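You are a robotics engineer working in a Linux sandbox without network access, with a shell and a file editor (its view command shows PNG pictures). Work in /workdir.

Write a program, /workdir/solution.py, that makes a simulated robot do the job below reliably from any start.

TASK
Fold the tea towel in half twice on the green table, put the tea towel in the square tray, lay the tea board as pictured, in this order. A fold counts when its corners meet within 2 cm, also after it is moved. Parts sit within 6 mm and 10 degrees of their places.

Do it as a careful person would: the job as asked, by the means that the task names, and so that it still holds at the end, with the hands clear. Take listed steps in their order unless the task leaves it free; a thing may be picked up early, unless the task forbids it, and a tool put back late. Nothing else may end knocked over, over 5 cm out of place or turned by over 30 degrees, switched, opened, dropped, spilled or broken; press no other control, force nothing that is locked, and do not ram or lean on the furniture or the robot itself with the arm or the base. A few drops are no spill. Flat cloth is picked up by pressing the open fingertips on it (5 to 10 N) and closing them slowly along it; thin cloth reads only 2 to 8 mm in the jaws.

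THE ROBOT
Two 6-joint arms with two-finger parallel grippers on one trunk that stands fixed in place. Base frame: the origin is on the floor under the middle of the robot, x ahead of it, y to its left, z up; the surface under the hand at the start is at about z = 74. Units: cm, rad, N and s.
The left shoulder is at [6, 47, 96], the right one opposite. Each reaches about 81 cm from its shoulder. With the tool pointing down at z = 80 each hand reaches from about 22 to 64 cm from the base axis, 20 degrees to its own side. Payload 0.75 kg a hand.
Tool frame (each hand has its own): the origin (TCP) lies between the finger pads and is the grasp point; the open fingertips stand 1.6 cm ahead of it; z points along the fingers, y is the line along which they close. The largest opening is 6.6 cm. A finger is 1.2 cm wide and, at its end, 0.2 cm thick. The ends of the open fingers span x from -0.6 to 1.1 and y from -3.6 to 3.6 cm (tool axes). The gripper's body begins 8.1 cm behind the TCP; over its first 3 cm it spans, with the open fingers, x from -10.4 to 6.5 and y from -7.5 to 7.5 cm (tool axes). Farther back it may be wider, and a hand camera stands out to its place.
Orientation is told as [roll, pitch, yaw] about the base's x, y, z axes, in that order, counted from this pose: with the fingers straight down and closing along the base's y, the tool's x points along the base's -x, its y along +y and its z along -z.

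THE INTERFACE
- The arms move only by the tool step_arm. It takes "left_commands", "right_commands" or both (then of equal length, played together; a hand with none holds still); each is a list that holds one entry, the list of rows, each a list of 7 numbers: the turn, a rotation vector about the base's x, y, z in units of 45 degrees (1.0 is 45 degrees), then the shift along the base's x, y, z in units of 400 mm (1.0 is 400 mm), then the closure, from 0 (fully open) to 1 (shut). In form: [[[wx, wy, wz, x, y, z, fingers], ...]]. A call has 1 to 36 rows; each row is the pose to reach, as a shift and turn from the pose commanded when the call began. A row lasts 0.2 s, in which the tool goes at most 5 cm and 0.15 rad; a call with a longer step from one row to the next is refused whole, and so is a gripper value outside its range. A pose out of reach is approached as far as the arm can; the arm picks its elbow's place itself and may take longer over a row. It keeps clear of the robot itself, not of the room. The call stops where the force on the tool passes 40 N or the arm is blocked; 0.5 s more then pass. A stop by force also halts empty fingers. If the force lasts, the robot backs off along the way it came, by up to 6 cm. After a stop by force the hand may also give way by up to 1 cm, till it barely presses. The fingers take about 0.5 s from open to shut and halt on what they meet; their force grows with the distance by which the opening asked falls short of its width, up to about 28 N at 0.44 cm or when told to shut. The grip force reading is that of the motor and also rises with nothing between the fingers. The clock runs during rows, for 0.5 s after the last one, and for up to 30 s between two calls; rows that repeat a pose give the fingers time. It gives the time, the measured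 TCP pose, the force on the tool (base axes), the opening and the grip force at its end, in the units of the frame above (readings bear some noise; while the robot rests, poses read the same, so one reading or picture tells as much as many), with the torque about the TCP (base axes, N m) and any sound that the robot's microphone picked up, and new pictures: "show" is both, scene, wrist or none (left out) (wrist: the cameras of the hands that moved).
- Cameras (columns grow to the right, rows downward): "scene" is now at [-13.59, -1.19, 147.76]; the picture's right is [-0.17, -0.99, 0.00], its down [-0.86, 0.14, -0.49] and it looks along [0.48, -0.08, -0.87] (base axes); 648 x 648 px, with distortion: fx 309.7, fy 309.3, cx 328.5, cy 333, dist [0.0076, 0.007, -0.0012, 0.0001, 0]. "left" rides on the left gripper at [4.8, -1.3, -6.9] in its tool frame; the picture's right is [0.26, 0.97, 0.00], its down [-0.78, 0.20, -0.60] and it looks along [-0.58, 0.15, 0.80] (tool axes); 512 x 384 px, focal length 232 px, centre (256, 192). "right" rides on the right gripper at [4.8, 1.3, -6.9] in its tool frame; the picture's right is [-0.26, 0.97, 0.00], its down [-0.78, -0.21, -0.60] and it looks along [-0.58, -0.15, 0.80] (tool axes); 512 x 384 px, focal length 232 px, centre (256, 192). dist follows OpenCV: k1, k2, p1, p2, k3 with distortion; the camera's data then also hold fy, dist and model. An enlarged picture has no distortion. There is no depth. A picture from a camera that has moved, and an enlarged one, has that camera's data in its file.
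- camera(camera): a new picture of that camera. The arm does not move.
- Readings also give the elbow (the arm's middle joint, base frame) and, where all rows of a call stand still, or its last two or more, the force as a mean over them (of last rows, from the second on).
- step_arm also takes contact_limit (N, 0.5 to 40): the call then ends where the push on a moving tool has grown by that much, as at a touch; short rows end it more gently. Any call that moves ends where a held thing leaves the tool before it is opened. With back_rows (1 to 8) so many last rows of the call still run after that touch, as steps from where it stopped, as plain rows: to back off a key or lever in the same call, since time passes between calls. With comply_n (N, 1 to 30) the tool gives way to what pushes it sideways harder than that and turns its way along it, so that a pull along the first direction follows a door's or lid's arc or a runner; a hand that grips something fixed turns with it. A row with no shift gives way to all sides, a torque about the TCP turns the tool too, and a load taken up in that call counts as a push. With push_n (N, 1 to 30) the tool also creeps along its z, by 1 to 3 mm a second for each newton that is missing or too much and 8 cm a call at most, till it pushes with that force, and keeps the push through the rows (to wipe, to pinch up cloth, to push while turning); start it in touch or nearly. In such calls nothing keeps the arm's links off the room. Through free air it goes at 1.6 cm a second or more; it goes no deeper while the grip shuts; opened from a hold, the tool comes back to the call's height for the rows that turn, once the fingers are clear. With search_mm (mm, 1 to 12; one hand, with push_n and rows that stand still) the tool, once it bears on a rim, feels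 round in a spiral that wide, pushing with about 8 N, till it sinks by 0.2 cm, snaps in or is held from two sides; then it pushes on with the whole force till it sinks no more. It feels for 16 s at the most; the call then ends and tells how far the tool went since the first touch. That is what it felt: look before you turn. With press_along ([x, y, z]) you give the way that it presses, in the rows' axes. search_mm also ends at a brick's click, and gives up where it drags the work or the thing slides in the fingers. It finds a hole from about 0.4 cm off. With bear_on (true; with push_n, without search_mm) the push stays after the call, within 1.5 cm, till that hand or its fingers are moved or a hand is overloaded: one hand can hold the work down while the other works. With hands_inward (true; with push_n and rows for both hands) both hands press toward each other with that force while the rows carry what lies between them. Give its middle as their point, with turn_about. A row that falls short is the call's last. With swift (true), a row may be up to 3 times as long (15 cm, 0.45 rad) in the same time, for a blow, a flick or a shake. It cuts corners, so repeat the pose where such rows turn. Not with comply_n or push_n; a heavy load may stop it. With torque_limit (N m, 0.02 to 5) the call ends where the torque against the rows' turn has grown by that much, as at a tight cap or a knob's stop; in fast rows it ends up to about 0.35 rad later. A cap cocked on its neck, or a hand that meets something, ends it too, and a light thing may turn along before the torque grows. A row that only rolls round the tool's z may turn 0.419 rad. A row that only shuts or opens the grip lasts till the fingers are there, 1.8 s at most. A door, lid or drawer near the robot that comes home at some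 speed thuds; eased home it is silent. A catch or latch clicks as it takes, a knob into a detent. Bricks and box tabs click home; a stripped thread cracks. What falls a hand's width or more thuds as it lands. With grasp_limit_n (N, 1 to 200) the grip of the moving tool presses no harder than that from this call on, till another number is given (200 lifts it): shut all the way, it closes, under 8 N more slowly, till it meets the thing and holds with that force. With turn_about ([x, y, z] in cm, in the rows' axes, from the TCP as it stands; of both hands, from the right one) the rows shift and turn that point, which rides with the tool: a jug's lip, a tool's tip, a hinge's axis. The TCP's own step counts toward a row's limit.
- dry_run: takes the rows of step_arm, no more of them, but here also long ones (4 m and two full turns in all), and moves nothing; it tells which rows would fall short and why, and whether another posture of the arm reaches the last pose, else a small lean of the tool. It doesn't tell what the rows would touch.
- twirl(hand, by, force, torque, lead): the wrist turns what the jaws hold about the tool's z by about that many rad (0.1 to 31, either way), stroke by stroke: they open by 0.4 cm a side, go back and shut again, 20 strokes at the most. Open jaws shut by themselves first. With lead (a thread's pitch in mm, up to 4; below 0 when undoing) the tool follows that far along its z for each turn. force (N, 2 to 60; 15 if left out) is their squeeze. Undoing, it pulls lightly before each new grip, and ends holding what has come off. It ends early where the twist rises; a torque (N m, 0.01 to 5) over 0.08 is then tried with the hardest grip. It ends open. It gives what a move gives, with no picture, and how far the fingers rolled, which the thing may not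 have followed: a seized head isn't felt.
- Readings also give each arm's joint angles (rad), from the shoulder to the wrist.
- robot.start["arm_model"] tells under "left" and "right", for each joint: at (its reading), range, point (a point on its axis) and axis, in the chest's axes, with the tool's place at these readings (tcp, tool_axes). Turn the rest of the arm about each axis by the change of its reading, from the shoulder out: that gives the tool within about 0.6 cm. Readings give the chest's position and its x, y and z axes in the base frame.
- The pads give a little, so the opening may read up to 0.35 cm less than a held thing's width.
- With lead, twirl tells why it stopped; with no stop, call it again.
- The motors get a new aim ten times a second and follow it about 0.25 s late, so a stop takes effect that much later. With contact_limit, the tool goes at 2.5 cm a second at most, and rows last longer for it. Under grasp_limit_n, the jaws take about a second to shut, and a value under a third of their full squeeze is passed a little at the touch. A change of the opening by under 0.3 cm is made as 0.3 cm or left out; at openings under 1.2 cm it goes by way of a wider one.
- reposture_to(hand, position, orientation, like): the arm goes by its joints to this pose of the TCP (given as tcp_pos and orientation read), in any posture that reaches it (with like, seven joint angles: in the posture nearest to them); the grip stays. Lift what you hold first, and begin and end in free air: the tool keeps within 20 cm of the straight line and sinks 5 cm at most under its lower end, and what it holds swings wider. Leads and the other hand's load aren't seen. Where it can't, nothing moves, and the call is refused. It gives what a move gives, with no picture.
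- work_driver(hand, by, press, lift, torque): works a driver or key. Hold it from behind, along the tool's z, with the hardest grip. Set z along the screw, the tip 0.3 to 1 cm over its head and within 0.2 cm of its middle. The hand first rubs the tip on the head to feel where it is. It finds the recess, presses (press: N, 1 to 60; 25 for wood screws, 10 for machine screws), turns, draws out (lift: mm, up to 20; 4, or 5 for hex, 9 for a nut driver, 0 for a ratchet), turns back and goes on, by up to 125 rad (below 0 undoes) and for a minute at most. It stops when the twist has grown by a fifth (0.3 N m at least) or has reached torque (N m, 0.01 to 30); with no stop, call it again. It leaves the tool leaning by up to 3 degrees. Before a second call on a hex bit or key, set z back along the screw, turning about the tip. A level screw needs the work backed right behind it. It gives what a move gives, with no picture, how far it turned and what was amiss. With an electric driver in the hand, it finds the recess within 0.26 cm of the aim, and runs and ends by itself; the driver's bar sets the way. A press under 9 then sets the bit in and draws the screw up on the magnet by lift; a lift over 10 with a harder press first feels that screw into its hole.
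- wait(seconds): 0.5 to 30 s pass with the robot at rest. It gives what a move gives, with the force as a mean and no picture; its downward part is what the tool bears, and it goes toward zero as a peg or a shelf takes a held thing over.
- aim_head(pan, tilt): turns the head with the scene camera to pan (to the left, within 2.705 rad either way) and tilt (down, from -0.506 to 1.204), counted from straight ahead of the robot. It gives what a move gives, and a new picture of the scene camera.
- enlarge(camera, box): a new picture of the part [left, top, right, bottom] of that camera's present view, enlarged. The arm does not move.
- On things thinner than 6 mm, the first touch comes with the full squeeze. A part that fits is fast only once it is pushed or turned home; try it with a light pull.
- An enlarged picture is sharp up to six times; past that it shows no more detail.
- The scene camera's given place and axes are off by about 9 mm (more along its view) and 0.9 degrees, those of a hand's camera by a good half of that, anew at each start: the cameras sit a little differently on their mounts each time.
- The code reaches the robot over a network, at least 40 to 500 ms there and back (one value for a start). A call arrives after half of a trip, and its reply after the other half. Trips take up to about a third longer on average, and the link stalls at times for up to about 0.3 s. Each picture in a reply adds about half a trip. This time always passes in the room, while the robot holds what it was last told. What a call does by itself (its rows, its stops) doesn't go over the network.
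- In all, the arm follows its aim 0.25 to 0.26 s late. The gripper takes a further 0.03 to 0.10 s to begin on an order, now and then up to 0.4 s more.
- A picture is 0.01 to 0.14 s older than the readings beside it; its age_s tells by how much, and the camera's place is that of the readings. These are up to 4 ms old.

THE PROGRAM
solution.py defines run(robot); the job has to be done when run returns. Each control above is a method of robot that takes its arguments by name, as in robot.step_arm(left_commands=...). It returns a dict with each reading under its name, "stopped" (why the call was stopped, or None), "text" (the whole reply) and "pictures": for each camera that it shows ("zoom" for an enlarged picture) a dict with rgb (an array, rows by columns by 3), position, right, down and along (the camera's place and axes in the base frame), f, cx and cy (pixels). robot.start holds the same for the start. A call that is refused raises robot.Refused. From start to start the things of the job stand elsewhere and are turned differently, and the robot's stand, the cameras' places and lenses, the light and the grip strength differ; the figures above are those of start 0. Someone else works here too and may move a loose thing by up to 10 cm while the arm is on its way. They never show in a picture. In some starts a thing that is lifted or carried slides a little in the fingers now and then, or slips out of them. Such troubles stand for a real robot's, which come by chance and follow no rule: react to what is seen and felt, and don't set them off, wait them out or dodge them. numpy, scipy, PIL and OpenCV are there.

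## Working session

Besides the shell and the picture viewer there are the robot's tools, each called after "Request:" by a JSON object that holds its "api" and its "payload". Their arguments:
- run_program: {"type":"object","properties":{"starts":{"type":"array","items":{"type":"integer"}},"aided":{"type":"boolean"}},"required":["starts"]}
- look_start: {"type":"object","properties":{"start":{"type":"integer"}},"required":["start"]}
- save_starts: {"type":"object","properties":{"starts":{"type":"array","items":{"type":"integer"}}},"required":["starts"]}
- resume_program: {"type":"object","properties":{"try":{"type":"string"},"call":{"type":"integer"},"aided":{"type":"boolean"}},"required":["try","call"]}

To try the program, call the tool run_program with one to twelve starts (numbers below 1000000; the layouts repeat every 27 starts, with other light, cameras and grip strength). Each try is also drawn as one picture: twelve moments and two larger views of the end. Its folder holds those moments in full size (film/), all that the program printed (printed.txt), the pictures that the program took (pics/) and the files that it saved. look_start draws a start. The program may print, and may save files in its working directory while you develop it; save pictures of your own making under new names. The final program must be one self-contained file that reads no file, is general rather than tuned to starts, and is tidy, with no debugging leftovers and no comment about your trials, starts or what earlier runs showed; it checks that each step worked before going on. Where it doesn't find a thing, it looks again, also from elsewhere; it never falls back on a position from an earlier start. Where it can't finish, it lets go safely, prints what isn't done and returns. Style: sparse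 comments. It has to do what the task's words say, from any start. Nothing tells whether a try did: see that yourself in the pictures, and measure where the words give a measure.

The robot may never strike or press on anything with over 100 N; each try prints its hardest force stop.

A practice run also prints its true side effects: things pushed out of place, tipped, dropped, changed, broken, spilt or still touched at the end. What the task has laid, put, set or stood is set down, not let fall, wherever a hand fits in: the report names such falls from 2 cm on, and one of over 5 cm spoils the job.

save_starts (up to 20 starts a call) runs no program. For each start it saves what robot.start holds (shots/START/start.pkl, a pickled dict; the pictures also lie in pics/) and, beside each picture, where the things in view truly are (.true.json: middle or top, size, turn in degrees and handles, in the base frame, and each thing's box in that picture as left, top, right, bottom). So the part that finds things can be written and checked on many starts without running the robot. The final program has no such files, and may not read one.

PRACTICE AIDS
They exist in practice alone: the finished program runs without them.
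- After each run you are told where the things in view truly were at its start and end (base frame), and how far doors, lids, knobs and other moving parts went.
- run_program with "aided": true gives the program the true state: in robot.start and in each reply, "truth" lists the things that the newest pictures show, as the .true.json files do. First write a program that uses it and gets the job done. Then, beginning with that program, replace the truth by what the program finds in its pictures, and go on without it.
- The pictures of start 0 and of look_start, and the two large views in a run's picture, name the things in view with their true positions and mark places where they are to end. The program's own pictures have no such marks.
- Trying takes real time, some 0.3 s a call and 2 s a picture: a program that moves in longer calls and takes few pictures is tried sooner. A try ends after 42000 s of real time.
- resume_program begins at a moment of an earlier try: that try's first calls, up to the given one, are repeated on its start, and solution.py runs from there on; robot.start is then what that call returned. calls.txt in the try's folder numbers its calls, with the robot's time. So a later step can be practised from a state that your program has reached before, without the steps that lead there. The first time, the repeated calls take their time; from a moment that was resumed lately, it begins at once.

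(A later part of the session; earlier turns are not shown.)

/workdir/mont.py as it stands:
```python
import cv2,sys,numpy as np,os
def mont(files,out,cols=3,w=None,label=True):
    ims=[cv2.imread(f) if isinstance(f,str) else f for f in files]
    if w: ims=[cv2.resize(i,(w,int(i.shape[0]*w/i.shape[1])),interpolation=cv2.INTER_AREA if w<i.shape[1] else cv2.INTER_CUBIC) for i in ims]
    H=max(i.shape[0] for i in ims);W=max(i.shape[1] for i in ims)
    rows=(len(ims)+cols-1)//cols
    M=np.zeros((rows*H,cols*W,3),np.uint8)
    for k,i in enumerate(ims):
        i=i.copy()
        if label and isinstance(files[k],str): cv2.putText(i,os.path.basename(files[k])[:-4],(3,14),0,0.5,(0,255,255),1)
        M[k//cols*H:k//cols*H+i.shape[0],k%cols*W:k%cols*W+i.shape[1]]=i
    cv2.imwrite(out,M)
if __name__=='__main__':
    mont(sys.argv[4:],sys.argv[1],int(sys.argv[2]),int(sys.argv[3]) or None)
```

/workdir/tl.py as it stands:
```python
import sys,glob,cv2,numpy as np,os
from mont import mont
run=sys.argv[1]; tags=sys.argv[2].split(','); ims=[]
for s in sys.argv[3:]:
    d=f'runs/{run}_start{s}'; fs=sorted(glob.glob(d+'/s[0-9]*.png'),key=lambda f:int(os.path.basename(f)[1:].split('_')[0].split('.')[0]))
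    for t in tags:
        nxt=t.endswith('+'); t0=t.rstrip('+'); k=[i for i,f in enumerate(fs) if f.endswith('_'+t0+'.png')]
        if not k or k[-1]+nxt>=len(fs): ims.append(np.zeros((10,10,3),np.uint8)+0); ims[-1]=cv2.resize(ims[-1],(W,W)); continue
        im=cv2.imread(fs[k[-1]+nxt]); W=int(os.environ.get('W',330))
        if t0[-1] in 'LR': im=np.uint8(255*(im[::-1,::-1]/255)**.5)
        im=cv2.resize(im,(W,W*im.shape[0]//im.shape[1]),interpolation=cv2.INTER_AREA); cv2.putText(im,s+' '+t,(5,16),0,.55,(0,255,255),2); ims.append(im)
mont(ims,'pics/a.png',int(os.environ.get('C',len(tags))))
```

```bash
cd /workdir && sed -n '330,700p' src/h_folder.py
```

```text
            rig.move({hand: [(rig.position(hand) - max(self.tips(hand)[2] - TABLE - 2, 0) * UP, None, None)]
                      for hand in hands}, speed=2.5)
        return self.release(HANDS)

    # ------------------------------------------------------------ spreading

    def fetch(self, cloth):
        """Press on the crumpled towel and slide it to where both hands reach all round it."""
        goal = np.array([self.place[0] + 1, np.clip(0, self.place[1] - 5, self.place[1] + 5)])
        ways = [(cost + self.effort([{hand: replace(grip, xy=goal).pose()}]), hand, grip) for hand in HANDS
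                for cost, grip in self.grips_at(hand, cloth.middle, bearing(hand, cloth.middle), (0.0, -0.3, 0.3))[:4]]
        cost, hand, grip = min(ways, key=lambda way: way[0], default=(np.inf,) * 3)
        if cost == np.inf or norm(goal - cloth.middle) < 4:
            return False
        self.hover({hand: grip}, JAW)
        if self.press({hand: grip}, 3.0):
            self.rig.go(hand, at(goal - cloth.middle, 0.0) + self.rig.position(hand), speed=1.0, push_n=3.0, **PRESSING)
        self.leave([hand])
        return True

    def trail(self, hand):
        """Let the towel hang from one hand and draw it out across the folding place."""
        yaw = bearing(hand, self.place)
        strokes = []
        for nearer, direction in product((0, 4, 8), heading(np.arange(0.4, 6.3, np.pi / 4))):
            middle = self.place + [-nearer / 2, SIDE[hand] * nearer]
            stroke = [{hand: holding(hand, middle + along * direction, height, yaw)}
                      for along, height in ((-12, 38), (-12, 38), (-9, 29), (-1, 19), (7, 9), (11, 4), (11, 1.5))]
            strokes.append((self.effort(stroke) + 0.5 * nearer, stroke))
        if self.follow([{hand: holding(hand, blend(self.tips(hand)[:2], self.place, 0.5), 37, yaw)}], speed=3):
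            self.follow(cheapest(strokes)[1], speed=2.2)
        self.release([hand])

    def spread_by_one(self, cloth, attempt):
        """Draw the towel out by a corner, or by what looks most like one."""
        ways = []
        for index, bend, match in cloth.tips:
            xy = cloth.outline[index] + (4.5 if match > 0.9 else 2.5) * left_of(cloth.tangents[index])
            for hand in HANDS:
                for cost, grip in self.grips_at(hand, xy, bearing(hand, xy), (0.0, -0.6, 0.6))[:1]:
                    ways.append((0.1 * cost - match - 0.1 * bend - 0.3 * (match > 0.9), hand, grip))
        if not ways:
            raise Trouble("the towel is out of reach")
        _, hand, grip = sorted(ways, key=lambda way: way[0])[attempt % 3 % len(ways)]
        if self.pinch({hand: grip}, 3.6):
            above = holding(hand, blend(grip.xy, cloth.middle, 0.6), 18, grip.yaw, grip.lean)
            self.follow([{hand: grip.pose(4)}, {hand: above}], speed=2.5)
        self.put_down()

    def hanging(self, ahead, height, span, tilt=0.0):
        """Both hands holding the towel across the folding place, some way ahead of its middle."""
        return {hand: holding(hand, self.place + [ahead, side * span / 2], height, -side * np.pi / 2,
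                              [tilt, -side * inward_lean(span)]) for hand, side in SIDE.items()}

    def lifting(self, grips, middle):
        """From the pinches up to where the towel hangs free, across the folding place."""
        centre = (grips["left"].xy + grips["right"].xy) / 2
        chord = grips["left"].xy - grips["right"].xy
        span, spin = norm(chord) - 0.6, wrap(np.pi / 2 - angle_of(chord))
        steps = [poses(grips, 3)]
        for xy, height, part in ((blend(centre, middle, 0.3), 10, 0.05), (blend(centre, middle, 0.7), 18, 0.2),
                                 (blend(middle, self.place, 0.2), 24, 0.4), (blend(middle, self.place, 0.5), 28, 0.6),
                                 (blend(middle, self.place, 0.8), 30, 0.8), (self.place, 30, 1.0)):
            across = heading(angle_of(chord) + part * spin)
            steps.append({})
            for hand, side in SIDE.items():
                grip = grips[hand]
                yaw = grip.yaw + part * (spin + wrap(-side * np.pi / 2 - spin - grip.yaw))
                lean = blend(grip.lean, -side * inward_lean(span) * across, min(1, 2 * part))
                steps[-1][hand] = holding(hand, xy + side * span / 2 * across, height, yaw, lean)
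        return steps

    def raised(self, step):
        """A step with each hand lifted a little where it would touch something."""
        rises = np.arange(0, 3.6, 0.5)
        return {hand: (position + next((rise for rise in rises if self.room.spare(position + rise * UP, axes, 3.0) > 0.3), 0) * UP, axes)
                for hand, (position, axes) in step.items()}

    def laying(self, span, sense):
        """The cost and the poses of a stroke that lays the hanging towel down, as long as the hands reach.

        Coming down, the hands point onward and go back a little, so that the hem does not get under the towel.
        """
        drop = TOWEL - INSET - 1.7
        parts = np.array([0, 0, 0.04, 0.17, 0.35, 0.58, 0.78, 0.9, 1.03, 1.02, 0.96])
        heights = (drop + 5, drop + 5, drop + 2.8, drop, drop - 3.7, drop - 8.2, 10.5, 7.5, 4.2, 2.2, 0.9)
        tilts = sense * np.array([0, 0, 0, 0, 0, 0.15, 0.35, 0.55, 0.7, 0.65, 0.1])
        edge = self.edge - self.place[0]
        ends = sense * np.array([-17, 9.3])
        best = np.inf, None
        for shift, share in product((0, 1.5, 3, 4.5, 7, 10), (1.0, 0.5)):
            first, last = np.maximum(ends - shift, np.minimum(ends, edge + (0.5 if sense > 0 else 8.5)))
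            level = [self.hanging(ahead, height, span, tilt)
                     for ahead, height, tilt in zip(blend(first, last, parts), heights, share * tilts)]
            steps = list(map(self.raised, level))
            cost = self.effort(steps, 3.0) + 0.2 * shift + 0.6 * (np.ptp(ends) - abs(last - first)) + 3 * (1 - share)
            cost += 0.6 * sum(steps[-1][hand][0][2] - level[-1][hand][0][2] for hand in HANDS)
            best = (cost, steps) if cost < best[0] else best
            if best[0] < 0.2 * shift + 1.5:
                break
        return best

    def plan_spreading(self, cloth, flip=False, crosswise=0.0):
        """The best way to lift the towel with both hands: the grips, the sense of the stroke, whether it is taut."""
        @cache
        def ways(hand, index, sector):
            xy = cloth.outline[index] + INSET * left_of(cloth.tangents[index])
            return self.grips_at(hand, xy, sector * 0.05, (0.0, -0.25, 0.25, -0.5, 0.5))[:16]

        strokes = {sense: self.laying(18.0, sense)[0] + 2.5 * (sense < 0) for sense in (1, -1)}
        best, plan = -np.inf, None
        for worth, first, second, taut in islice(cloth.pairs(crosswise), 120):
            if worth < best + 2:
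                break
            along = angle_of(cloth.outline[second] - cloth.outline[first])
            yaws = along + np.clip(wrap(angle_of(cloth.tangents[[first, second]]) - along), -0.5, 0.5) + [0, np.pi]
            for side, hands in ((1, HANDS[::-1]), (-1, HANDS)):
                if side * np.sin(along) < -0.35:
                    continue
                sense = -side if flip else side
                choices = {hand: ways(hand, index, round(yaw / 0.05)) for hand, index, yaw in zip(hands, (first, second), yaws)}
                for cost, grips in islice(together(**choices), 3):
                    cost += self.effort(self.lifting(grips, cloth.middle), 0.5) + strokes[sense] - min(strokes.values())
                    if worth - cost > best:
                        best, plan = worth - cost, (grips, sense, taut)
        return plan

    def span(self):
        return norm(self.tips("left") - self.tips("right"))

    def stretch(self):
        """Draw the hands apart till the cloth between them holds them back."""
        span = self.span()
        while span < 23 and all(map(self.holds, HANDS)):
            before = span
            stopped = not self.follow([self.hanging(0, 30, span + 2)], rows=3)
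            span = self.span()
            if stopped or span < before + 1.0:
                return span - 1.0
        return span

    def spread_by_two(self, cloth, grips, sense, taut):
        """Lift the towel with both hands and lay it down in one stroke that smooths it."""
        if self.pinch(grips, 3.4) and self.lift(self.lifting(grips, cloth.middle)):
            _, stroke = self.laying(self.span() if taut else self.stretch(), sense)
            if stroke and all(map(self.holds, HANDS)) and self.follow(stroke, speed=2.2):
                return self.unpinch(3.0 * sense * AHEAD)
        return self.put_down()

    def touches(self, hand, xy, floor=TABLE):
        """The ways to press a fingertip on a point with their costs, the best first."""
        return self.grips_at(hand, xy, bearing(hand, xy), (0.0, -0.4, 0.4, -0.8, 0.8), floor=floor)

    def slide(self, grips, shifts):
        """Press fingertips on the cloth and slide each through its shifts."""
        rig = self.rig
        self.hover(grips, 0.8)
        if self.press(grips, 3.0):
            ways = {hand: rig.position(hand) + at(np.atleast_2d(shifts[hand]), 0.0) for hand in grips}
            speed = np.clip(max(np.abs(shift).max() for shift in shifts.values()) / 10, 0.5, 1.2)
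            rig.move({hand: [(point, None, None) for point in way] for hand, way in ways.items()},
                     speed=speed, push_n=3.0, **PRESSING)
        self.leave(list(grips))

    def smooth(self, cloth, tried):
        """Pull the ends of a side apart that lie too near to each other; tells whether there is such a side."""
        ends = cloth.ends.copy()
        ends[cloth.ears] = cloth.corners[cloth.ears]
        points = ends + (2.2 + 2 * np.isin(range(4), cloth.ears))[:, None] * unit(cloth.middle - ends)
        touches = [{hand: self.touches(hand, point)[:12] for hand in HANDS} for point in points]
        plans = []
        for first, second in permutations(range(4), 2):
            slack = TOWEL - min(norm(ends[first] - ends[second]), norm(cloth.corners[first] - cloth.corners[second]) + 0.2)
            outward, side = unit(points[first] - points[second]), frozenset((first, second))
            if (first - second) % 2 == 0 or not 1.25 + 0.25 * bool(cloth.ears) < slack < tried.get(side, np.inf) - 0.3:
                continue
            for cost, grips in islice(together(touches[first]["left"], touches[second]["right"], 4.0), int(outward[1] > -0.5)):
                shifts = {hand: sense * (slack / 2 + 1.3) * outward for hand, sense in SIDE.items()}
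                plans.append((0.3 * cost - slack, side, slack, grips, shifts))
            for hand in HANDS if slack > 1.5 else ():
                for cost, grip in touches[first][hand][:1]:
                    plans.append((6 + 0.3 * cost - 0.5 * (outward @ AHEAD), side, slack, {hand: grip}, {hand: min(slack + 1, 6) * outward}))
        for _, side, slack, grips, shifts in sorted(plans, key=lambda plan: plan[0]):
            if self.effort([{hand: replace(grip, xy=grip.xy + 0.6 * shifts[hand]).pose() for hand, grip in grips.items()}], 0.8) < np.inf:
                tried[side] = slack
                self.slide(grips, shifts)
                return True
        return False

    def rub(self, cloth, ear):
        """Roll out a corner that is turned over on top, while the other hand holds the towel down."""
        corner = cloth.corners[ear]
        outward, lack = unit(corner - cloth.middle), norm(cloth.outline - corner).min()
        shift = (2 * lack + 1) * outward
        plans = []
        for hand, turned in product(HANDS, (0.0, -0.3, 0.3)):
            start, pin = corner - (2 * lack - 0.3) * outward, corner - 25 * heading(angle_of(outward) + turned)
            ways = {hand: [(cost + self.effort([{hand: replace(grip, xy=start + 0.7 * shift).pose()}], 0.8), grip)
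                           for cost, grip in self.touches(hand, start)[:25]], other(hand): self.touches(other(hand), pin)[:12]}
            plans += [(cost + 3 * abs(turned), hand, grips) for cost, grips in islice(together(**ways, gap=4.0), 1) if cost < np.inf]
        for _, hand, grips in sorted(plans, key=lambda plan: plan[0])[:1]:
            self.slide(grips, {hand: shift, other(hand): np.zeros(2)})
        return bool(plans)

    def cure(self, cloth, tried):
        """Do something against the flaws of the open towel; tells whether anything was left to try."""
        if "shift" not in tried and self.free[MAP.index(cloth.outline)].min() < 0.9 and self.shift(cloth.corners, self.place, 3.0):
            tried["shift"] = 0
            return True
        if self.smooth(cloth, tried):
            return True
        for ear in cloth.ears:
            if ear not in tried and "comb" not in tried:
                tried[ear] = 0
                if self.rub(cloth, ear):
                    return True
        if "comb" in tried or not self.comb(cloth):
            return False
        tried.clear()
        tried["comb"] = 0
        return True

    def drag(self, points, shifts):
        """Slide the whole towel by a point for each hand; tells whether the hands reach that."""
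        def reachable(hand, point, way):
            ways = [(cost + self.effort([{hand: replace(grip, xy=point + shift).pose()} for shift in way], 0.8), grip)
                    for cost, grip in self.touches(hand, point)[:25]]
            return [way for way in ways if way[0] < np.inf]

        for _, grips in islice(together(*map(reachable, HANDS, points, shifts)), 1):
            self.slide(grips, dict(zip(HANDS, shifts)))
            return True
        return False

    def swivel(self, cloth, sense):
        """Give the towel a quarter turn on the spot."""
        for share in (0.72, 0.6, 0.5):
            arms = share * (cloth.corners[[3, 1] if sense > 0 else [0, 2]] - cloth.middle)
            angles = angle_of(arms)[:, None] + sense * np.linspace(0, np.pi / 2, 6)[1:]
            if self.drag(cloth.middle + arms, norm(arms)[:, None, None] * heading(angles) - arms[:, None]):
                return True
        return False

    def comb(self, cloth):
        """Slide a hem out over the table's edge and back: the edge turns out a corner that is tucked under."""
        if not cloth.ears or min(cloth.ears) > 1 and not self.swivel(cloth, 1 if 3 in cloth.ears else -1):
            return False
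        if min(cloth.ears) > 1:
            cloth = self.prepare()
        near, far = cloth.corners[:2], cloth.corners[:1:-1]
        way = min(max(x + 3.8 - self.scene.front_edge(y) for x, y in near[[k for k in cloth.ears if k < 2] or [0, 1]]), 16)
        sides = [blend(near, near[::-1], 0.15), blend(far, far[::-1], 0.15)]
        if any(self.drag(blend(*sides, part), [[-way * AHEAD]] * 2) for part in (0.25, 0.35, 0.45)):
            cloth = self.prepare()
            far = cloth.outline[[np.argmax(cloth.outline @ [1, side]) for side in (1, -1)]]
            self.drag(far + 5 * unit(cloth.middle - far), [[(self.place[0] + 9.7 - far[:, 0].mean() + 3.5) * AHEAD]] * 2)
        return True

    def lies_flat(self, cloth, leniency):
        if cloth.area < 0.9 * TOWEL ** 2 or cloth.ears and leniency < 2:
            return False
        _, stray, lack = cloth.flaws(TOWEL, TOWEL)
        slack = TOWEL - sum(norm(points - np.roll(points, 1, 0)) for points in (cloth.ends, cloth.corners)) / 2
        return slack.max() < 1.3 * leniency and stray < 1.2 * leniency and lack < 1.3 * leniency

    def retrieve(self, cloth):
        """Take the towel back out of the tray."""
        ways = [way for part in (0.0, 0.25, 0.5) for point in blend(cloth.middle, cloth.corners, part)
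                for way in self.grips_at("left", point, bearing("left", point), (0.0, -0.3, 0.3, -0.6, 0.6), floor=TRAY_FLOOR)[:1]]
        if not ways:
            raise Trouble("the towel is out of reach")
        grip = cheapest(ways)[1]
        if self.pinch({"left": grip}, 3.6):
            self.lift([{"left": grip.pose(3)}, *({"left": holding("left", blend(grip.xy, self.place, part), height, grip.yaw, grip.lean)}
                                                 for part, height in ((0.0, 18), (0.15, 35)))])
        self.put_down()

    def spread(self):
        cloth = self.prepare()
        for _ in range(3):
            if within(self.scene.tray, TRAY_SIZE, cloth.middle):
                self.retrieve(cloth)
                cloth = self.prepare()
        if cloth.area < 0.6 * TOWEL ** 2 and self.fetch(cloth):
            cloth = self.prepare()
        for attempt in range(20):
            if self.time_used() > 1:
                break
            tried = {}
            for _ in range(7):
                if self.lies_flat(cloth, 1 + 0.06 * attempt) or not cloth.is_open or not self.cure(cloth, tried):
                    break
                cloth = self.prepare()
            if self.lies_flat(cloth, 1.35 + 0.06 * attempt):
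                return cloth
            plan = self.plan_spreading(cloth, bool(cloth.ears) and "comb" in tried, 8.0 * np.clip(attempt - 1, 0, 2))
            if plan:
                self.spread_by_two(cloth, *plan)
            else:
                self.spread_by_one(cloth, attempt)
            cloth = self.prepare()
        raise Trouble("the towel could not be folded neatly in good time")

    def iron(self, cloth, diagonal, least, beyond):
        """Stretch a diagonal of the flat towel if it is slack by some amount; gives the towel as it then lies."""
        slack = TOWEL * np.sqrt(2) - norm(np.subtract(*cloth.ends[diagonal]))
        for part, inset in product((0.0, 0.2, 0.35), (3, 5, 7)) if slack > least else ():
            pair = np.vstack([cloth.ends[:2], blend(cloth.ends[2:], cloth.ends[1::-1], part)])[diagonal]
            outward = unit(pair - pair[::-1])
            if self.drag(pair - inset * outward, (slack / 2 + beyond) * outward[:, None]):
                return self.prepare()
        return cloth

    # ------------------------------------------------------------ folding

    def halving(self, grips, span, strip, far, bow, tilt):
        """Lift the towel by its middle line, turn that till one hand is ahead and lay both halves down to its left."""
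        near, left = other(far), left_of(heading(strip[2]))
        centre, chord = (grips[near].xy + grips[far].xy) / 2, grips[far].xy - grips[near].xy

        def step(xy, height, part, back=0.0):
            yaw = blend(angle_of(chord), strip[2], part)
            return {hand: holding(hand, xy + SIDE[hand] * SIDE[far] * span / 2 * heading(yaw), height, yaw,
                                  blend(grips[hand].lean, bow * (hand == near) * heading(yaw), part) + back * left)
                    for hand in HANDS}

        lift = [step(centre, height, 0) for height in (3, 10, 16.5)]
        lift += [step(blend(centre, strip[:2] + 14.5 * left, part), 16.5, part) for part in (*np.linspace(0.1, 1, 10), 1, 1)]
        stroke = ((13, 14.5, 0), (3.5, 10.2, 0.2), (-1, 6.4, 0.6), (-5, 3, 1), (-6.1, 1.0, 1))
        return lift, [step(strip[:2] + y * left, height, 1, share * tilt) for y, height, share in stroke]

    def plan_halving(self, cloth, far):
        """The cost, the grips and the way of the first fold; the strip comes to lie at its place if there is room."""
        middles, across = cloth.middle_line()
        ways = {hand: self.grips_at(hand, middle + 1.9 * SIDE[hand] * across + (0.25 - 0.15 * SIDE[far]) * left_of(across),
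                                    angle_of(-SIDE[far] * across), (0.0, -0.15, 0.15)) for hand, middle in zip(HANDS, middles)}
        strips = []
        for shift, slant in product(Grid((-1.5, -7.5), (6.5, 5), 1.5).xy.reshape(-1, 2), (0.0, -0.25, -0.5)):
            strip, off = np.append(self.strip + shift, slant), norm(shift) - 10 * slant
            swept = np.append(on_board(strip, np.array([0, 3.0])), slant)
            strips.append((self.crowding(swept, (TOWEL, 20)) + min(off, 2 + 0.15 * off), strip))
        best = np.inf, None, None
        for cost, grips in islice(together(**ways), 1):
            for extra, strip in sorted(strips, key=lambda way: way[0]):
                for bow, tilt in product((0.4, 0.15, 0.0), (0.6, 0.2)) if cost + extra < best[0] else ():
                    lift, lay = self.halving(grips, TOWEL - 3.5, strip, far, bow, tilt)
                    upright = sum(0.6 - min(axes[:2, 2] @ left_of(heading(strip[2])), 0.6) for _, axes in lay[-1].values())
                    effort = self.effort(lift + lay, 3.0, 2.0) + 0.4 - bow + 1.5 * upright
                    best = cheapest([best, (cost + extra + effort, grips, (strip, far, bow, tilt))])
        return best

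    def fold_once(self, cloth):
        """Fold the flat towel in half, or only slide it nearer if the hands cannot do that where it lies."""
        cost, grips, way = self.plan_halving(cloth, "right")
        if cost > 16:
            cost, grips, way = cheapest([(cost, grips, way), self.plan_halving(cloth, "left")])
        if cost == np.inf:
            return self.shift(cloth.corners, np.array([max(self.edge + TOWEL / 2 + 1, self.place[0] - 4), self.place[1]]))
        if self.pinch(grips, 3.6):
            lift, lay = self.halving(grips, self.span() + 0.6, *way)
            if self.lift(lift) and self.follow(lay, speed=1.8):
                return self.release(HANDS, 3.0, -1.3 * left_of(heading(way[0][2])))
        return self.put_down()

    def scoop(self, hand, grip, depths):
        """The cost and the lean of a grip in which a finger lies under the border at some depths."""
        best = np.inf, grip
        for pitch, cost in SCOOP_PITCHES.items():
            if cost < best[0]:
                leant = replace(grip, pitch=pitch)
                steps = [{hand: leant.scooping(hand, depth, SCOOP_JAWS).pose()} for depth in depths]
```

```bash
cd /workdir && sed -n '700,954p' src/h_folder.py; cat src/i_main.py
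```

```text
                steps = [{hand: leant.scooping(hand, depth, SCOOP_JAWS).pose()} for depth in depths]
                best = cheapest([best, (cost + self.effort(steps, SCOOP_JAWS, twist=TWIST), leant)])
        return best

    def enter(self, arches, depths):
        """Slide a finger along the table into the mouth of each arch; tells whether nothing was in the way."""
        rig = self.rig
        outside = {hand: arch.scooping(hand, OUTSIDE, SCOOP_JAWS) for hand, arch in arches.items()}
        inside = {hand: arch.scooping(hand, depths[hand], SCOOP_JAWS) for hand, arch in arches.items()}
        self.hover(outside, SCOOP_JAWS)
        if not self.press_true(outside, 3.0):
            return False
        rig.move({hand: [(at(grip.pose()[0], rig.position(hand)[2]), None, None)] for hand, grip in inside.items()},
                 rows=7, push_n=2.0, **PRESSING)
        return self.follow([poses(inside, 0.3)], rows=2)

    def clamp(self, arches, depth, least, most=0.7):
        """Close the upper fingers on the lower ones; gives where they hold, if what they hold has the right thickness."""
        rig = self.rig
        rig.move({hand: [(*arch.scooping(hand, depth, 0.0).pose(0.4), 0.0)] for hand, arch in arches.items()}, rows=8, grasp_limit_n=200)
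        if all(least < rig.opening(hand) < most for hand in arches):
            return {hand: (rig.position(hand) + TIP * rig.axes(hand)[:, 2])[:2] for hand in arches}
        return None

    def hold_border(self, entry, least):
        """Clamp the open border, deeper if a layer is missed and less deep if the hem has rolled; gives the depth."""
        depth = FIRST_DEPTHS["left"]
        for most in (0.32, 0.32, 0.42):
            if self.clamp({"left": entry}, depth, least, most):
                return depth
            before, depth = depth, depth + (0.5 if self.rig.opening("left") <= least else -0.5)
            self.rig.move({"left": [(*entry.scooping("left", way, SCOOP_JAWS).pose(0.3), SCOOP_JAWS) for way in (before, depth)]}, rows=4)
        return None

    def withdraw(self, hands, width, lowest):
        """Raise the upper fingers, let the lower ones sink toward a height, and draw both back out of the cloth."""
        rig, ways = self.rig, {}
        for hand in hands:
            position, axes = rig.pose(hand)
            sink = np.clip(position[2] + TIP * axes[2, 2] - lowest, 0, 0.8)
            opened = position + (width - rig.opening(hand)) / 2 * np.sign(axes[2, 1]) * axes[:, 1] - sink * UP
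            ways[hand] = [(opened + at(-back * unit(axes[:2, 2]), rise), axes, width) for back, rise in ((0, 0), (2, 0.3), (4, 1.8))]
        rig.move({hand: way[:1] for hand, way in ways.items()}, rows=4)
        rig.move({hand: way[1:] for hand, way in ways.items()}, rows=3)
        self.leave(hands)

    def fit_turn(self, hand, grip, corners):
        """The cost and the steps of turning the end over, each changed as little as reach and room allow."""
        costs, steps = np.full(len(TURN), np.inf), TURN.copy()
        for extra, dodge in DODGES:
            poor = np.flatnonzero(costs > extra + 0.3)
            for k, pose in zip(poor, turning(hand, grip, grip.xy, corners, TURN[poor] + dodge) if len(poor) else ()):
                cost = extra + self.effort([{hand: pose}], 1.0, twist=TWIST)
                if cost < costs[k]:
                    costs[k], steps[k] = cost, TURN[k] + dodge
        return costs.max(), steps

    def pages(self, hand, corners):
        """A hand's ways to do its part in the second fold, with their costs."""
        side = SIDE[hand]
        near, far = corners[[0, 3] if hand == "left" else [1, 2]]
        inward = side * left_of(unit(near - far))
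        middle, end = (xy + RIDGE_INSET * inward for xy in ((near + far) / 2, near + FLAP * unit(far - near) + HIDDEN[hand] * inward))
        ending = np.inf, None, None
        for skew in (0.04, 0.2, 0.35, 0.5):
            cost, grip = self.scoop(hand, Grip(end, angle_of(inward) - side * skew), [DEPTH + 0.2])
            if cost + 5 * skew < ending[0]:
                turn_cost, steps = self.fit_turn(hand, grip, corners)
                ending = cheapest([ending, (cost + 5 * skew + turn_cost, grip, steps)])
        ways = []
        for skew in (0.0, 0.15, 0.3) if ending[0] < np.inf else ():
            cost, entry = self.scoop(hand, Grip(middle, angle_of(inward) + side * skew), [OUTSIDE, DEPTH + 0.2])
            for gather in (replace(entry, pitch=pitch) for pitch in (0.5, 0.57, 0.65, 0.73, 0.81, 0.9)):
                ways.append((ending[0] + cost + 6 * skew + 2 * abs(gather.pitch - 0.7) + self.effort([{hand: gather.pose()}], JAW, twist=TWIST),
                             Page(gather, entry, *ending[1:])))
        return [way for way in ways if way[0] < np.inf]

    def plan_turning(self, corners):
        """The cost of the second fold and each hand's part in it."""
        pairs = ((a + b, {"left": one, "right": two}) for (a, one), (b, two) in product(*(self.pages(hand, corners) for hand in HANDS)))
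        for cost, pages in sorted(pairs, key=lambda pair: pair[0]):
            if hand_gap(poses({hand: page.gather for hand, page in pages.items()})) > 1.5:
                left, right = (page.sweep(hand, corners) for hand, page in pages.items())
                if all(hand_gap(dict(zip(HANDS, pair))) > 1.0 for pair in (*zip(left, right), (left[2], right[3]))):
                    return cost, pages
        return np.inf, None

    def shift(self, corners, middle, least=0.9):
        """Slide the towel, kept taut, till it lies straight with its middle at a place; tells whether it was moved."""
        centre, along = corners.mean(0), corners[2:].mean(0) - corners[:2].mean(0)
        if norm(middle - centre) + abs(along[1]) / 2 < least:
            return False

        def shifts(points, stretch):
            ends = points + stretch * unit(points)
            return np.stack([part * (middle - centre) + ends @ rz(part * angle_of(along))[:2, :2] - points for part in (0.15, 0.55, 1)], 1)

        long, across = norm(along) > 0.75 * TOWEL, left_of(unit(along))
        for arm, angle in product((norm(along) / 2 - 3, 8.5), (np.pi, 2.85, 0)) if long else product([4], (2.35, 1.55, np.pi)):
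            points = np.outer([arm, -arm], heading(angle_of(along) + angle))
            lead = (norm(corners[0] - corners[1]) / 2 - 5) * unit(shifts(points, 0)[:, -1])
            points += np.outer(lead @ across, across) if long else lead
            if self.drag(centre + points, shifts(points, 0.8 * long)):
                return True
        return False

    def take_end(self, pages, corners, least):
        """Get a finger under both layers on each side and clamp the near end; gives where the hands hold, and its corners.

        One hand holds the towel while the finger of the other runs along under its border.
        """
        arches = self.gather({hand: page.gather for hand, page in pages.items()}, 4.9)
        if not (arches and self.follow([poses(arches, 3.5)], rows=3)):
            return None
        entries = {hand: replace(page.entry, xy=arches[hand].xy) for hand, page in pages.items()}
        depths = dict(FIRST_DEPTHS, left=self.enter(entries, FIRST_DEPTHS) and self.hold_border(entries["left"], least))
        if not depths["left"]:
            return None
        starts, ahead = {}, lengthwise(corners)
        for hand, side, thickness in (("right", [1, 2], 0.16), ("left", [0, 3], least)):
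            cloth, outward = self.look(corners), SIDE[hand] * left_of(ahead)
            drift = (cloth.beyond(blend(*corners[side], 0.19), outward, 0.0) * outward
                     - cloth.beyond(corners[:2].mean(0), -ahead, -SHRINK) * ahead)
            end = pages[hand].end.moved(drift - SHRINK * ahead)
            self.rig.go(hand, *entries[hand].scooping(hand, depths[hand], SCOOP_JAWS).pose(0.3), SCOOP_JAWS, rows=4)
            self.rig.go(hand, *end.scooping(hand, DEPTH, SCOOP_JAWS).pose(0.3), speed=0.8, spin=0.06)
            held = self.clamp({hand: end}, DEPTH, thickness)
            if not held:
                return None
            starts.update(held)
        return starts, corners + np.outer([1, 1, 0, 0], drift)

    def fold_again(self, cloth, attempt):
        """Lay the near end on the far one, or only slide the towel to its place if that makes it much easier."""
        corners = np.array([*cloth.end(-1), *cloth.end(1)[::-1]])
        cost, pages = self.plan_turning(corners)
        if cost > self.plan_turning(folded(self.strip, TOWEL))[0] + 3 * attempt and self.shift(corners, self.strip) or not pages:
            return None
        taken = self.take_end(pages, corners, 0.205 if attempt < 3 else 0.185)
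        if taken:
            starts, corners = taken
            cloth, ahead = self.look(corners), lengthwise(corners)
            near, far = cloth.beyond(corners[:2].mean(0), -ahead), cloth.beyond(corners[2:].mean(0), ahead)
            aside = np.median([0.0, *(side * cloth.beyond(blend(*corners[border], 0.15), side * left_of(ahead)) - 0.2
                                      for side, border in ((1, [3, 0]), (-1, [2, 1])))])
            if abs(near) < 1.8 and abs(far) < 2.2 and abs(aside) < 1.2:
                corners += np.outer([-near, -near, far, far], ahead) + np.outer([0, 0, aside, aside], left_of(ahead))
                ways = (turning(hand, page.end, starts[hand], corners, page.steps) for hand, page in pages.items())
                *steps, last = (dict(zip(HANDS, pair)) for pair in zip(*ways))
                if not (self.follow(steps, speed=1.8, spin=0.11) and self.follow([last], rows=4)):
                    return self.put_down()
        return self.withdraw(HANDS, 2.4, TABLE + 1.5)

    # ------------------------------------------------------------ into the tray

    def carrying(self, grip, start, middle, spin, aside, stroke):
        """Lift the folded towel by its border, turn it and draw it out in the tray."""
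        def step(xy, height, yaw):
            ways = [clamping(xy, height, yaw, pitch, -SCOOP_ROLL) for pitch in np.arange(*np.minimum([0.5 + 0.05 * height, 0.5 + 0.1 * height], [0.75, 1.35]), 0.05)]
            return {"left": min(ways, key=lambda pose: max(strain("left", *pose, TWIST), 0.5))}

        trailing = heading(angle_of(middle - start) + spin + aside)
        end = self.scene.tray[:2] - rz(spin)[:2, :2] @ (middle - start) + rz(grip.yaw + spin)[:2, :2] @ [1.7, -0.6]
        lift = [step(blend(start, middle, part), height, grip.yaw) for part, height in ((0.1, 3), (0.7, 10), (1.0, 21))]
        way = (stroke, stroke, stroke, 0.68 * stroke, 0.45 * stroke, 0.21 * stroke, 1.4, 0)
        heights = (21, 21, 15, 11.3, 8.5, 5.3, 3.0, 1.5)
        return lift, [step(end + back * trailing, height, grip.yaw + spin) for back, height in zip(way, heights)]

    def plan_taking(self, corners):
        """The cost of taking the folded towel next to its corners, the left hand's grip and that of the right, which helps."""
        across = unit(corners[2] - corners[3])
        xy = corners[3] + RIDGE_INSET * across - TRAY_FLAP * left_of(across)
        scoops = ((5 * skew, self.scoop("left", Grip(xy, angle_of(across) + skew), [OUTSIDE, TRAY_DEPTH])) for skew in (0.0, 0.15, 0.3))
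        cost, grip = cheapest((extra + cost, grip) for extra, (cost, grip) in scoops)
        helpers = self.grips_at("right", xy + 2.4 * heading(grip.yaw), angle_of(-across), (0.0, -0.15, 0.15), PITCHES[4:8])
        return (cost + helpers[0][0], grip, helpers[0][1]) if helpers and cost < np.inf else (np.inf, None, None)

    def plan_carrying(self, grip, corners):
        """The cost and the way of laying the folded towel in the tray."""
        across = unit(corners[2] - corners[3])
        middle = corners[3] + TOWEL / 4 * across - 6.7 * left_of(across)
        plans = []
        for spin, aside, stroke in product(np.arange(-0.3, 1.1, 0.12), (0.0, -0.3, 0.3), (18, 15, 12)):
            way = middle, spin, aside, stroke
            lift, lay = self.carrying(grip, grip.inside("left", TRAY_DEPTH), *way)
            fit = 1.5 * np.sin(2 * (angle_of(across) + spin - self.scene.tray[2])) ** 4 + 2 * abs(aside) + 0.2 * (18 - stroke) + 0.3 * abs(spin)
            plans.append((fit + self.effort(lift + lay, 1.4, twist=TWIST), way))
        return cheapest(plans)

    def to_tray(self, cloth, attempt):
        """While the right hand holds an arch up, the left one takes all four layers; it lays them in the tray."""
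        left, right = cloth.end(1)
        corners = np.array([*cloth.corners[:2], right, left])
        cost, grip, helper = self.plan_taking(corners)
        if cost > self.plan_taking(folded(self.square, TOWEL / 2))[0] + 2 * attempt and self.shift(corners, self.square) or not helper:
            return None
        cost, way = self.plan_carrying(grip, corners)
        if cost == np.inf:
            return self.porter.clear(np.where(grown(within(self.scene.tray, TRAY_SIZE, MAP.xy), 12 / MAP.step), 2, self.headroom))
        arch = self.gather({"right": helper}, 4.6)
        if not arch:
            return self.leave(["right"])
        ahead = left_of(unit(right - left))
        arches = {"left": grip.moved(((arch["right"].xy - helper.xy) @ ahead) * ahead)}
        inside = self.enter(arches, {"left": TRAY_DEPTH})
        self.follow([poses(arch, 4)], rows=3)
        start = inside and self.clamp(arches, TRAY_DEPTH, 0.325)
        if not start:
            return self.withdraw(["left"], SCOOP_JAWS, TRAY_FLOOR + 0.5)
        self.rig.park(["right"])
        lift, lay = self.carrying(grip, start["left"], *way)
        if not (self.follow(lift + lay[:2], speed=2.2, spin=0.09) and self.follow(lay[2:], speed=1.8)):
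            return self.put_down()
        position, axes = self.rig.pose("left")
        self.withdraw(["left"], SCOOP_JAWS, TRAY_FLOOR + 0.5)
        return self.flatten((position + TIP * axes[:, 2])[:2], unit(axes[:2, 2]))

    def flatten(self, crest, inward):
        """Press out the arch that the finger has left in the border, toward the corners."""
        points = crest + 0.8 * left_of(inward) + np.outer([-0.5, 1.0], inward)
        for _, grip in [way for point in points for way in self.touches("left", point, TRAY_FLOOR)][:1]:
            self.slide({"left": grip}, {"left": left_of(inward)})

    # ------------------------------------------------------------ all in turn

    def stage(self, cloth, leniency):
        """How far the towel is: 1 folded once, 2 folded twice, 3 in the tray; 0 if it is not folded neatly."""
        try:
            sides, stray, lack = cloth.flaws(TOWEL / 2, TOWEL / 2)
        except Trouble:
            return 0
        stowed = within(self.scene.tray, TRAY_SIZE - 13, cloth.middle)
        if stray > (1.3 + 0.55 * stowed) * leniency or lack > 1.6 * leniency or cloth.evenness() < 0.55 / leniency:
            return 0
        if np.abs(sides - [0, TOWEL / 2, 0, TOWEL / 2]).max() < 1.6:
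            return 1
        if sides.max() < (1.45 + 0.25 * stowed) * leniency and np.abs(sides).sum() < 3.6 * leniency:
            return 2 + stowed
        return 0

    def fold_and_stow(self):
        """Do one step after the other, look after each, and begin anew where the folds are not neat."""
        while True:
            cloth = self.iron(self.spread(), [0, 2], 0.9, 0.4)
            self.fold_once(self.iron(cloth, [3, 1], -1.0, 1.0))
            attempts = {1: 0, 2: 0}
            while max(attempts.values()) < 6:
                cloth = self.prepare()
                stage = self.stage(cloth, 1 + 0.4 * self.time_used() ** 3)
                if stage == 3:
                    return
                if not stage:
                    break
                attempts[stage] += 1
                (self.fold_again if stage == 1 else self.to_tray)(cloth, attempts[stage])


# ---------------------------------------------------------------- the job

HEAD_AIMS = ((-0.08, 0.87), (-0.2, 0.92), (0.03, 0.8))


def look_round(rig):
    """Calibrate on the tea board and map the table; where that fails, again with the head turned otherwise."""
    for pan, tilt in HEAD_AIMS:
        rig.park()
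        rig.aim_head(pan, tilt)
        try:
            panorama = rig.raw_panorama()
            return Scene(rig, calibrate(rig, panorama), rig.calibrated("scene", panorama))
        except Trouble as trouble:
            failure = trouble
    raise failure


def give_up(rig):
    """Lower whatever a hand still grips till it touches, and let go."""
    for hand in HANDS:
        if rig.closure[hand] == 1:
            rig.go(hand, at(rig.position(hand), TABLE + 2.5), contact_limit=15)
            rig.go(hand, opening=min(JAW, rig.opening(hand) + 2), rows=3)


def run(robot):
    rig = Rig(robot)
    undone = ["fold the towel twice and put it in the tray", "lay the tea board"]
    try:
        scene = look_round(rig)
        porter = Porter(rig, scene)
        for step in (Folder(rig, scene, porter).fold_and_stow, porter.lay_board):
            step()
            undone.pop(0)
    except (Trouble, robot.Refused) as trouble:
        print(f"Not done: {'; '.join(undone)} ({trouble}).")
        give_up(rig)
    rig.park()
```

```bash
cd /workdir && W=300 python tl.py 089 toutL,tinL,ttookL,tland,prepat 120 121 123 130 122 127 && for s in 120 121 123 130 122 127 126; do echo == $s; grep -E "@ t(in|took|land)|carrying|prepat|>>> (tray|fold2)" runs/089_start$s/log.txt | cut -c1-230; done
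```

```text
== 120
>>> fold2 stage 2 0.9 A(-0.4,-0.1,z0.6) T(-0.2,0.2,z0.5) U(0.2,0.1,z0.2) B(0.3,-0.1,z0.1) top 2.8
   carrying 1.3 0.75 -1.6 [ 0.54  0.   18.  ]
   @ tin jaws 3.74 tips [49.7  0.5  1.4] A(54.9,3.8,z1.7) T(55.4,4.2,z1.7) U(55.7,4.1,z1.5) B(55.3,4.2,z1.2)
   @ ttook jaws 0.55 tips [49.9  1.5  0.6] A(55.7,3.5,z2.6) T(55.7,3.9,z2.6) U(55.0,4.0,z2.5) B(55.1,3.9,z2.1)
   @ tland jaws 0.47 tips [60.1 31.9  2. ] A(63.9,36.6,z3.4) T(63.5,36.7,z1.8) U(61.1,35.6,z1.3) B(61.4,35.6,z0.6)
#272 t=505.7 rt=3298 SNAP prepat [[63.9, 36.8, 75.3], [62.1, 36.1, 74.6], [61.8, 36.1, 74.7], [64.1, 36.8, 74.9]] open 0.24 top 77.9 jaws [6.55, 6.47]
>>> prepat 2.4 A(1.0,-0.2,z1.3) T(1.1,-0.3,z0.9) U(-1.2,0.3,z0.7) B(-0.9,0.1,z0.6) top 3.9
>>> tray stage 3 3.3 A(0.7,-0.3,z0.8) T(1.0,-0.5,z0.6) U(0.4,0.2,z0.6) B(-2.1,0.5,z0.6) top 3.1
== 121
>>> fold2 stage 2 1.2 A(-0.2,-0.4,z1.0) T(0.1,-0.0,z0.5) U(-0.0,0.3,z0.2) B(0.2,0.2,z0.1) top 1.4
   carrying 1.1 0.7 -1.58 [ 0.66  0.   18.  ]
   @ tin jaws 3.74 tips [49.7  0.4  1.4] A(54.2,4.0,z1.9) T(54.2,4.4,z1.7) U(54.3,4.7,z1.4) B(53.3,4.7,z0.1)
   @ ttook jaws 0.83 tips [50.2  2.   0.9] A(55.4,4.8,z3.0) T(55.1,5.1,z2.8) U(55.1,5.4,z2.3) B(54.1,5.3,z0.1)
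>>> tray stage 2 0.7 A(-0.2,-0.1,z0.7) T(-0.0,-0.0,z0.4) U(0.2,0.1,z0.2) B(0.1,0.0,z0.1) top 1.6
   carrying 1.0 0.7 -1.58 [ 0.66  0.   18.  ]
   @ tin jaws 3.71 tips [50.7  1.4  1.5] A(55.0,5.3,z1.7) T(55.0,5.6,z1.5) U(55.0,5.8,z0.7) B(54.1,5.7,z0.1)
   @ ttook jaws 0.86 tips [51.1  3.   0.5] A(56.4,5.7,z2.5) T(56.3,6.2,z1.9) U(56.2,6.4,z0.9) B(56.1,6.1,z0.1)
>>> tray stage 2 0.8 A(-0.2,0.1,z0.8) T(-0.1,0.1,z0.4) U(0.2,0.0,z0.2) B(0.1,-0.2,z0.1) top 2.3
   carrying 0.8 0.7 -1.64 [ 0.66  0.   18.  ]
   @ tin jaws 3.74 tips [51.6  2.6  1.3] A(56.1,6.5,z1.5) T(56.3,6.7,z1.1) U(56.6,6.8,z0.7) B(56.4,6.6,z0.1)
   @ ttook jaws 0.43 tips [51.8  3.4  0.9] A(57.6,6.0,z3.0) T(56.9,6.5,z2.1) U(57.3,6.4,z1.6) B(56.8,6.4,z0.1)
   @ tland jaws 0.4 tips [61.1 30.4  1.9] A(63.8,36.2,z3.9) T(62.2,36.0,z1.8) U(61.9,35.4,z1.0) B(61.3,32.1,z0.6)
#368 t=560.4 rt=4168 SNAP prepat [[63.9, 36.7, 76.0], [61.3, 32.2, 74.6], [63.6, 35.9, 74.7], [63.7, 36.6, 75.7]] open 0.25 top 77.1 jaws [6.59, 6.37]
>>> prepat 5.4 A(1.4,0.6,z2.0) T(1.2,0.6,z1.7) U(0.7,0.1,z0.7) B(-3.4,-1.4,z0.6) top 3.1
>>> tray stage 3 5.7 A(1.7,0.5,z2.2) T(1.7,0.5,z1.9) U(-0.0,0.5,z0.6) B(-3.4,-1.5,z0.6) top 3.0
== 123
>>> fold2 stage 2 1.1 A(-0.5,-0.1,z0.7) T(-0.1,0.3,z0.6) U(0.4,-0.1,z0.2) B(0.4,-0.2,z0.1) top 1.5
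   carrying 0.3 0.75 -1.59 [-0.06  0.   18.  ]
   @ tin jaws 3.77 tips [51.5  2.4  1.6] A(55.9,5.8,z2.0) T(56.2,6.2,z1.9) U(56.7,6.1,z1.0) B(55.8,6.0,z0.1)
   @ ttook jaws 0.49 tips [51.7  3.4  0.7] A(57.0,5.7,z2.9) T(57.2,6.3,z1.6) U(57.6,6.0,z0.8) B(55.9,5.7,z0.1)
   @ tland jaws 0.39 tips [59.2 35.8  2. ] A(64.7,37.3,z4.4) T(64.9,38.1,z3.1) U(65.2,38.0,z2.4) B(60.8,34.4,z0.6)
#287 t=466.4 rt=2837 SNAP prepat [[64.9, 38.4, 74.8], [60.8, 34.2, 74.6], [65.9, 37.7, 74.6], [65.6, 38.2, 74.6]] open 0.26 top 76.5 jaws [6.58, 6.45]
>>> prepat 6.2 A(0.5,1.3,z0.8) T(1.2,1.2,z0.6) U(1.6,0.7,z0.6) B(-3.3,-3.1,z0.6) top 2.5
>>> tray stage 3 6.3 A(0.6,1.2,z0.8) T(1.3,1.1,z0.6) U(1.7,0.5,z0.6) B(-3.6,-2.7,z0.6) top 2.2
== 130
>>> fold2 stage 2 1.1 A(-0.2,-0.5,z0.8) T(-0.0,0.2,z0.7) U(-0.2,0.4,z0.2) B(0.4,-0.0,z0.1) top 2.0
   carrying 2.5 0.7 -1.47 [ 1.02  0.   12.  ]
   @ tin jaws 3.82 tips [50.3 -4.5  1.3] A(54.7,-0.8,z1.4) T(55.1,0.0,z1.2) U(54.8,0.1,z0.8) B(54.4,-0.3,z0.1)
   @ ttook jaws 0.4 tips [50.5 -3.2  1. ] A(56.1,-0.5,z3.7) T(56.5,-0.2,z3.5) U(55.7,0.9,z2.2) B(54.3,0.2,z0.1)
   @ tland jaws 0.38 tips [65.  18.4  2.2] A(65.7,24.3,z4.7) T(64.1,24.2,z2.7) U(62.2,21.8,z2.0) B(61.7,19.3,z2.6)
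#323 t=539.1 rt=3448 SNAP prepat [[61.8, 21.7, 74.6], [62.9, 22.2, 74.6], [65.0, 24.7, 74.9], [64.9, 24.5, 75.4]] open 0.24 top 77.2 jaws [6.35, 6.38]
>>> prepat 4.4 A(1.7,-0.4,z1.4) T(1.9,-0.4,z0.9) U(-1.3,0.1,z0.6) B(-2.3,0.8,z0.6) top 3.2
>>> tray stage 3 5.0 A(1.9,-0.4,z1.7) T(2.2,-0.4,z0.9) U(-1.4,0.1,z0.6) B(-2.7,0.7,z0.8) top 3.1
== 122
>>> fold2 stage 2 1.2 A(0.1,-0.4,z1.1) T(0.2,0.2,z0.5) U(-0.0,0.1,z0.4) B(-0.2,0.1,z0.1) top 1.7
   carrying 0.1 0.75 -1.62 [ 0.06  0.   18.  ]
   @ tin jaws 3.8 tips [49.9  3.4  1.5] A(54.1,6.4,z1.7) T(53.8,7.0,z1.5) U(53.7,6.9,z1.3) B(52.4,6.8,z0.1)
   @ ttook jaws 0.4 tips [49.8  4.1  0.8] A(54.2,6.2,z3.5) T(54.2,7.1,z2.5) U(53.8,7.0,z1.9) B(52.0,6.4,z0.1)
   @ tland jaws 0.38 tips [57.  34.9  2.1] A(61.1,36.8,z5.1) T(61.0,37.9,z4.2) U(60.6,37.9,z3.6) B(58.6,37.0,z0.6)
#325 t=517.1 rt=3326 SNAP prepat [[61.3, 38.7, 75.5], [60.8, 38.3, 74.6], [61.3, 38.6, 74.8], [61.5, 38.7, 74.9]] open 0.26 top 76.2 jaws [6.59, 6.36]
>>> prepat 1.1 A(0.1,0.1,z1.5) T(0.3,0.1,z0.9) U(0.1,0.0,z0.8) B(-0.4,-0.2,z0.6) top 2.2
>>> tray stage 3 0.9 A(-0.0,0.1,z1.4) T(0.4,0.2,z1.0) U(0.0,-0.0,z0.8) B(-0.4,-0.2,z0.6) top 2.2
== 127
>>> fold2 stage 2 1.9 A(-0.1,-1.0,z1.5) T(0.1,-0.3,z1.7) U(-0.2,0.6,z1.3) B(0.3,0.7,z0.7) top 2.0
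   carrying 0.4 0.7 -1.5 [-0.18  0.   18.  ]
   @ tin jaws 3.74 tips [50.3 -5.2  1.4] A(53.6,-2.4,z1.7) T(53.8,-1.8,z2.0) U(53.9,-0.9,z1.5) B(54.1,-0.6,z0.8)
   @ ttook jaws 0.45 tips [50.5 -3.9  0.8] A(55.3,-2.1,z2.6) T(55.6,-1.9,z2.5) U(55.5,-1.0,z2.2) B(55.0,-0.6,z1.6)
   @ tland jaws 0.38 tips [59.7 24.6  1.9] A(64.3,24.8,z4.3) T(64.7,24.9,z4.1) U(65.1,26.0,z3.7) B(64.6,26.5,z3.1)
#400 t=725.9 rt=4959 SNAP prepat [[64.9, 25.9, 76.0], [64.3, 26.0, 76.0], [64.6, 26.9, 74.6], [65.1, 26.6, 75.6]] open 0.26 top 76.4 jaws [6.61, 6.44]
>>> prepat 1.7 A(-0.4,-0.4,z2.0) T(0.3,-0.4,z2.0) U(0.3,0.3,z1.6) B(-0.2,0.5,z0.6) top 2.4
== 126
>>> fold2 stage 1 1.3 T-A [0.  1.3] U-B [-0.1  0.7]
>>> fold2 stage 2 1.7 A(-0.6,-0.1,z1.0) T(-0.6,0.5,z0.6) U(0.5,0.1,z0.2) B(0.5,-0.7,z0.1) top 2.1
>>> tray stage 2 1.8 A(-0.7,0.1,z1.0) T(-0.5,0.5,z0.6) U(0.6,0.2,z0.1) B(0.7,-0.7,z0.1) top 1.8
   carrying 0.4 0.7 -1.55 [-0.06  0.   18.  ]
   @ tin jaws 3.84 tips [42.4 -7.4  1.4] A(46.2,-4.1,z1.7) T(46.2,-3.5,z1.4) U(46.8,-3.5,z0.1) B(47.3,-4.4,z0.1)
   @ ttook jaws 0.84 tips [42.  -6.3  0.8] A(46.8,-4.0,z3.8) T(46.4,-2.7,z1.5) U(46.2,-3.0,z0.1) B(46.9,-3.5,z0.1)
>>> tray stage 2 1.2 A(-0.3,0.2,z0.7) T(-0.3,0.3,z0.3) U(0.1,0.0,z0.1) B(0.4,-0.6,z0.1) top 2.2
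   carrying 0.4 0.7 -1.53 [-0.06  0.   18.  ]
   @ tin jaws 3.72 tips [42.3 -6.6  1.4] A(46.8,-2.7,z1.5) T(47.0,-2.4,z1.1) U(47.0,-2.4,z0.2) B(47.0,-3.1,z0.1)
   @ ttook jaws 1.08 tips [42.4 -5.1  0.7] A(47.3,-1.7,z2.2) T(47.3,-1.6,z0.9) U(47.1,-1.9,z0.1) B(47.4,-2.4,z0.1)
>>> tray stage 2 1.2 A(-0.4,0.3,z0.6) T(-0.0,0.2,z0.5) U(0.3,-0.0,z0.2) B(0.2,-0.5,z0.1) top 1.8
   carrying 0.4 0.65 -1.56 [-0.06  0.   18.  ]
   @ tin jaws 3.72 tips [43.3 -5.4  1.3] A(47.1,-1.3,z1.7) T(47.4,-1.2,z1.1) U(47.3,-1.3,z0.2) B(47.0,-2.0,z0.1)
   @ ttook jaws 0.56 tips [43.2 -4.4  0.7] A(47.9,-1.2,z3.8) T(47.4,-1.1,z3.7) U(47.4,-1.0,z0.1) B(47.1,-1.4,z0.1)
   @ tland jaws 0.36 tips [58.7 15.8  1.7] A(63.6,18.3,z5.4) T(63.0,18.4,z5.4) U(63.0,18.5,z0.9) B(62.7,18.2,z0.6)
#386 t=700.6 rt=4732 SNAP prepat [[63.5, 19.7, 75.5], [63.4, 18.9, 74.6], [63.9, 19.1, 74.6], [63.4, 19.7, 75.4]] open 0.26 top 77.1 jaws [6.56, 6.4]
>>> prepat 1.2 A(-0.1,0.3,z1.5) T(-0.2,0.3,z1.4) U(0.4,-0.2,z0.6) B(-0.1,-0.5,z0.6) top 3.1
>>> tray stage 3 1.2 A(0.1,0.2,z1.2) T(0.0,0.3,z1.0) U(0.5,-0.2,z0.6) B(-0.7,-0.3,z0.6) top 2.4
```

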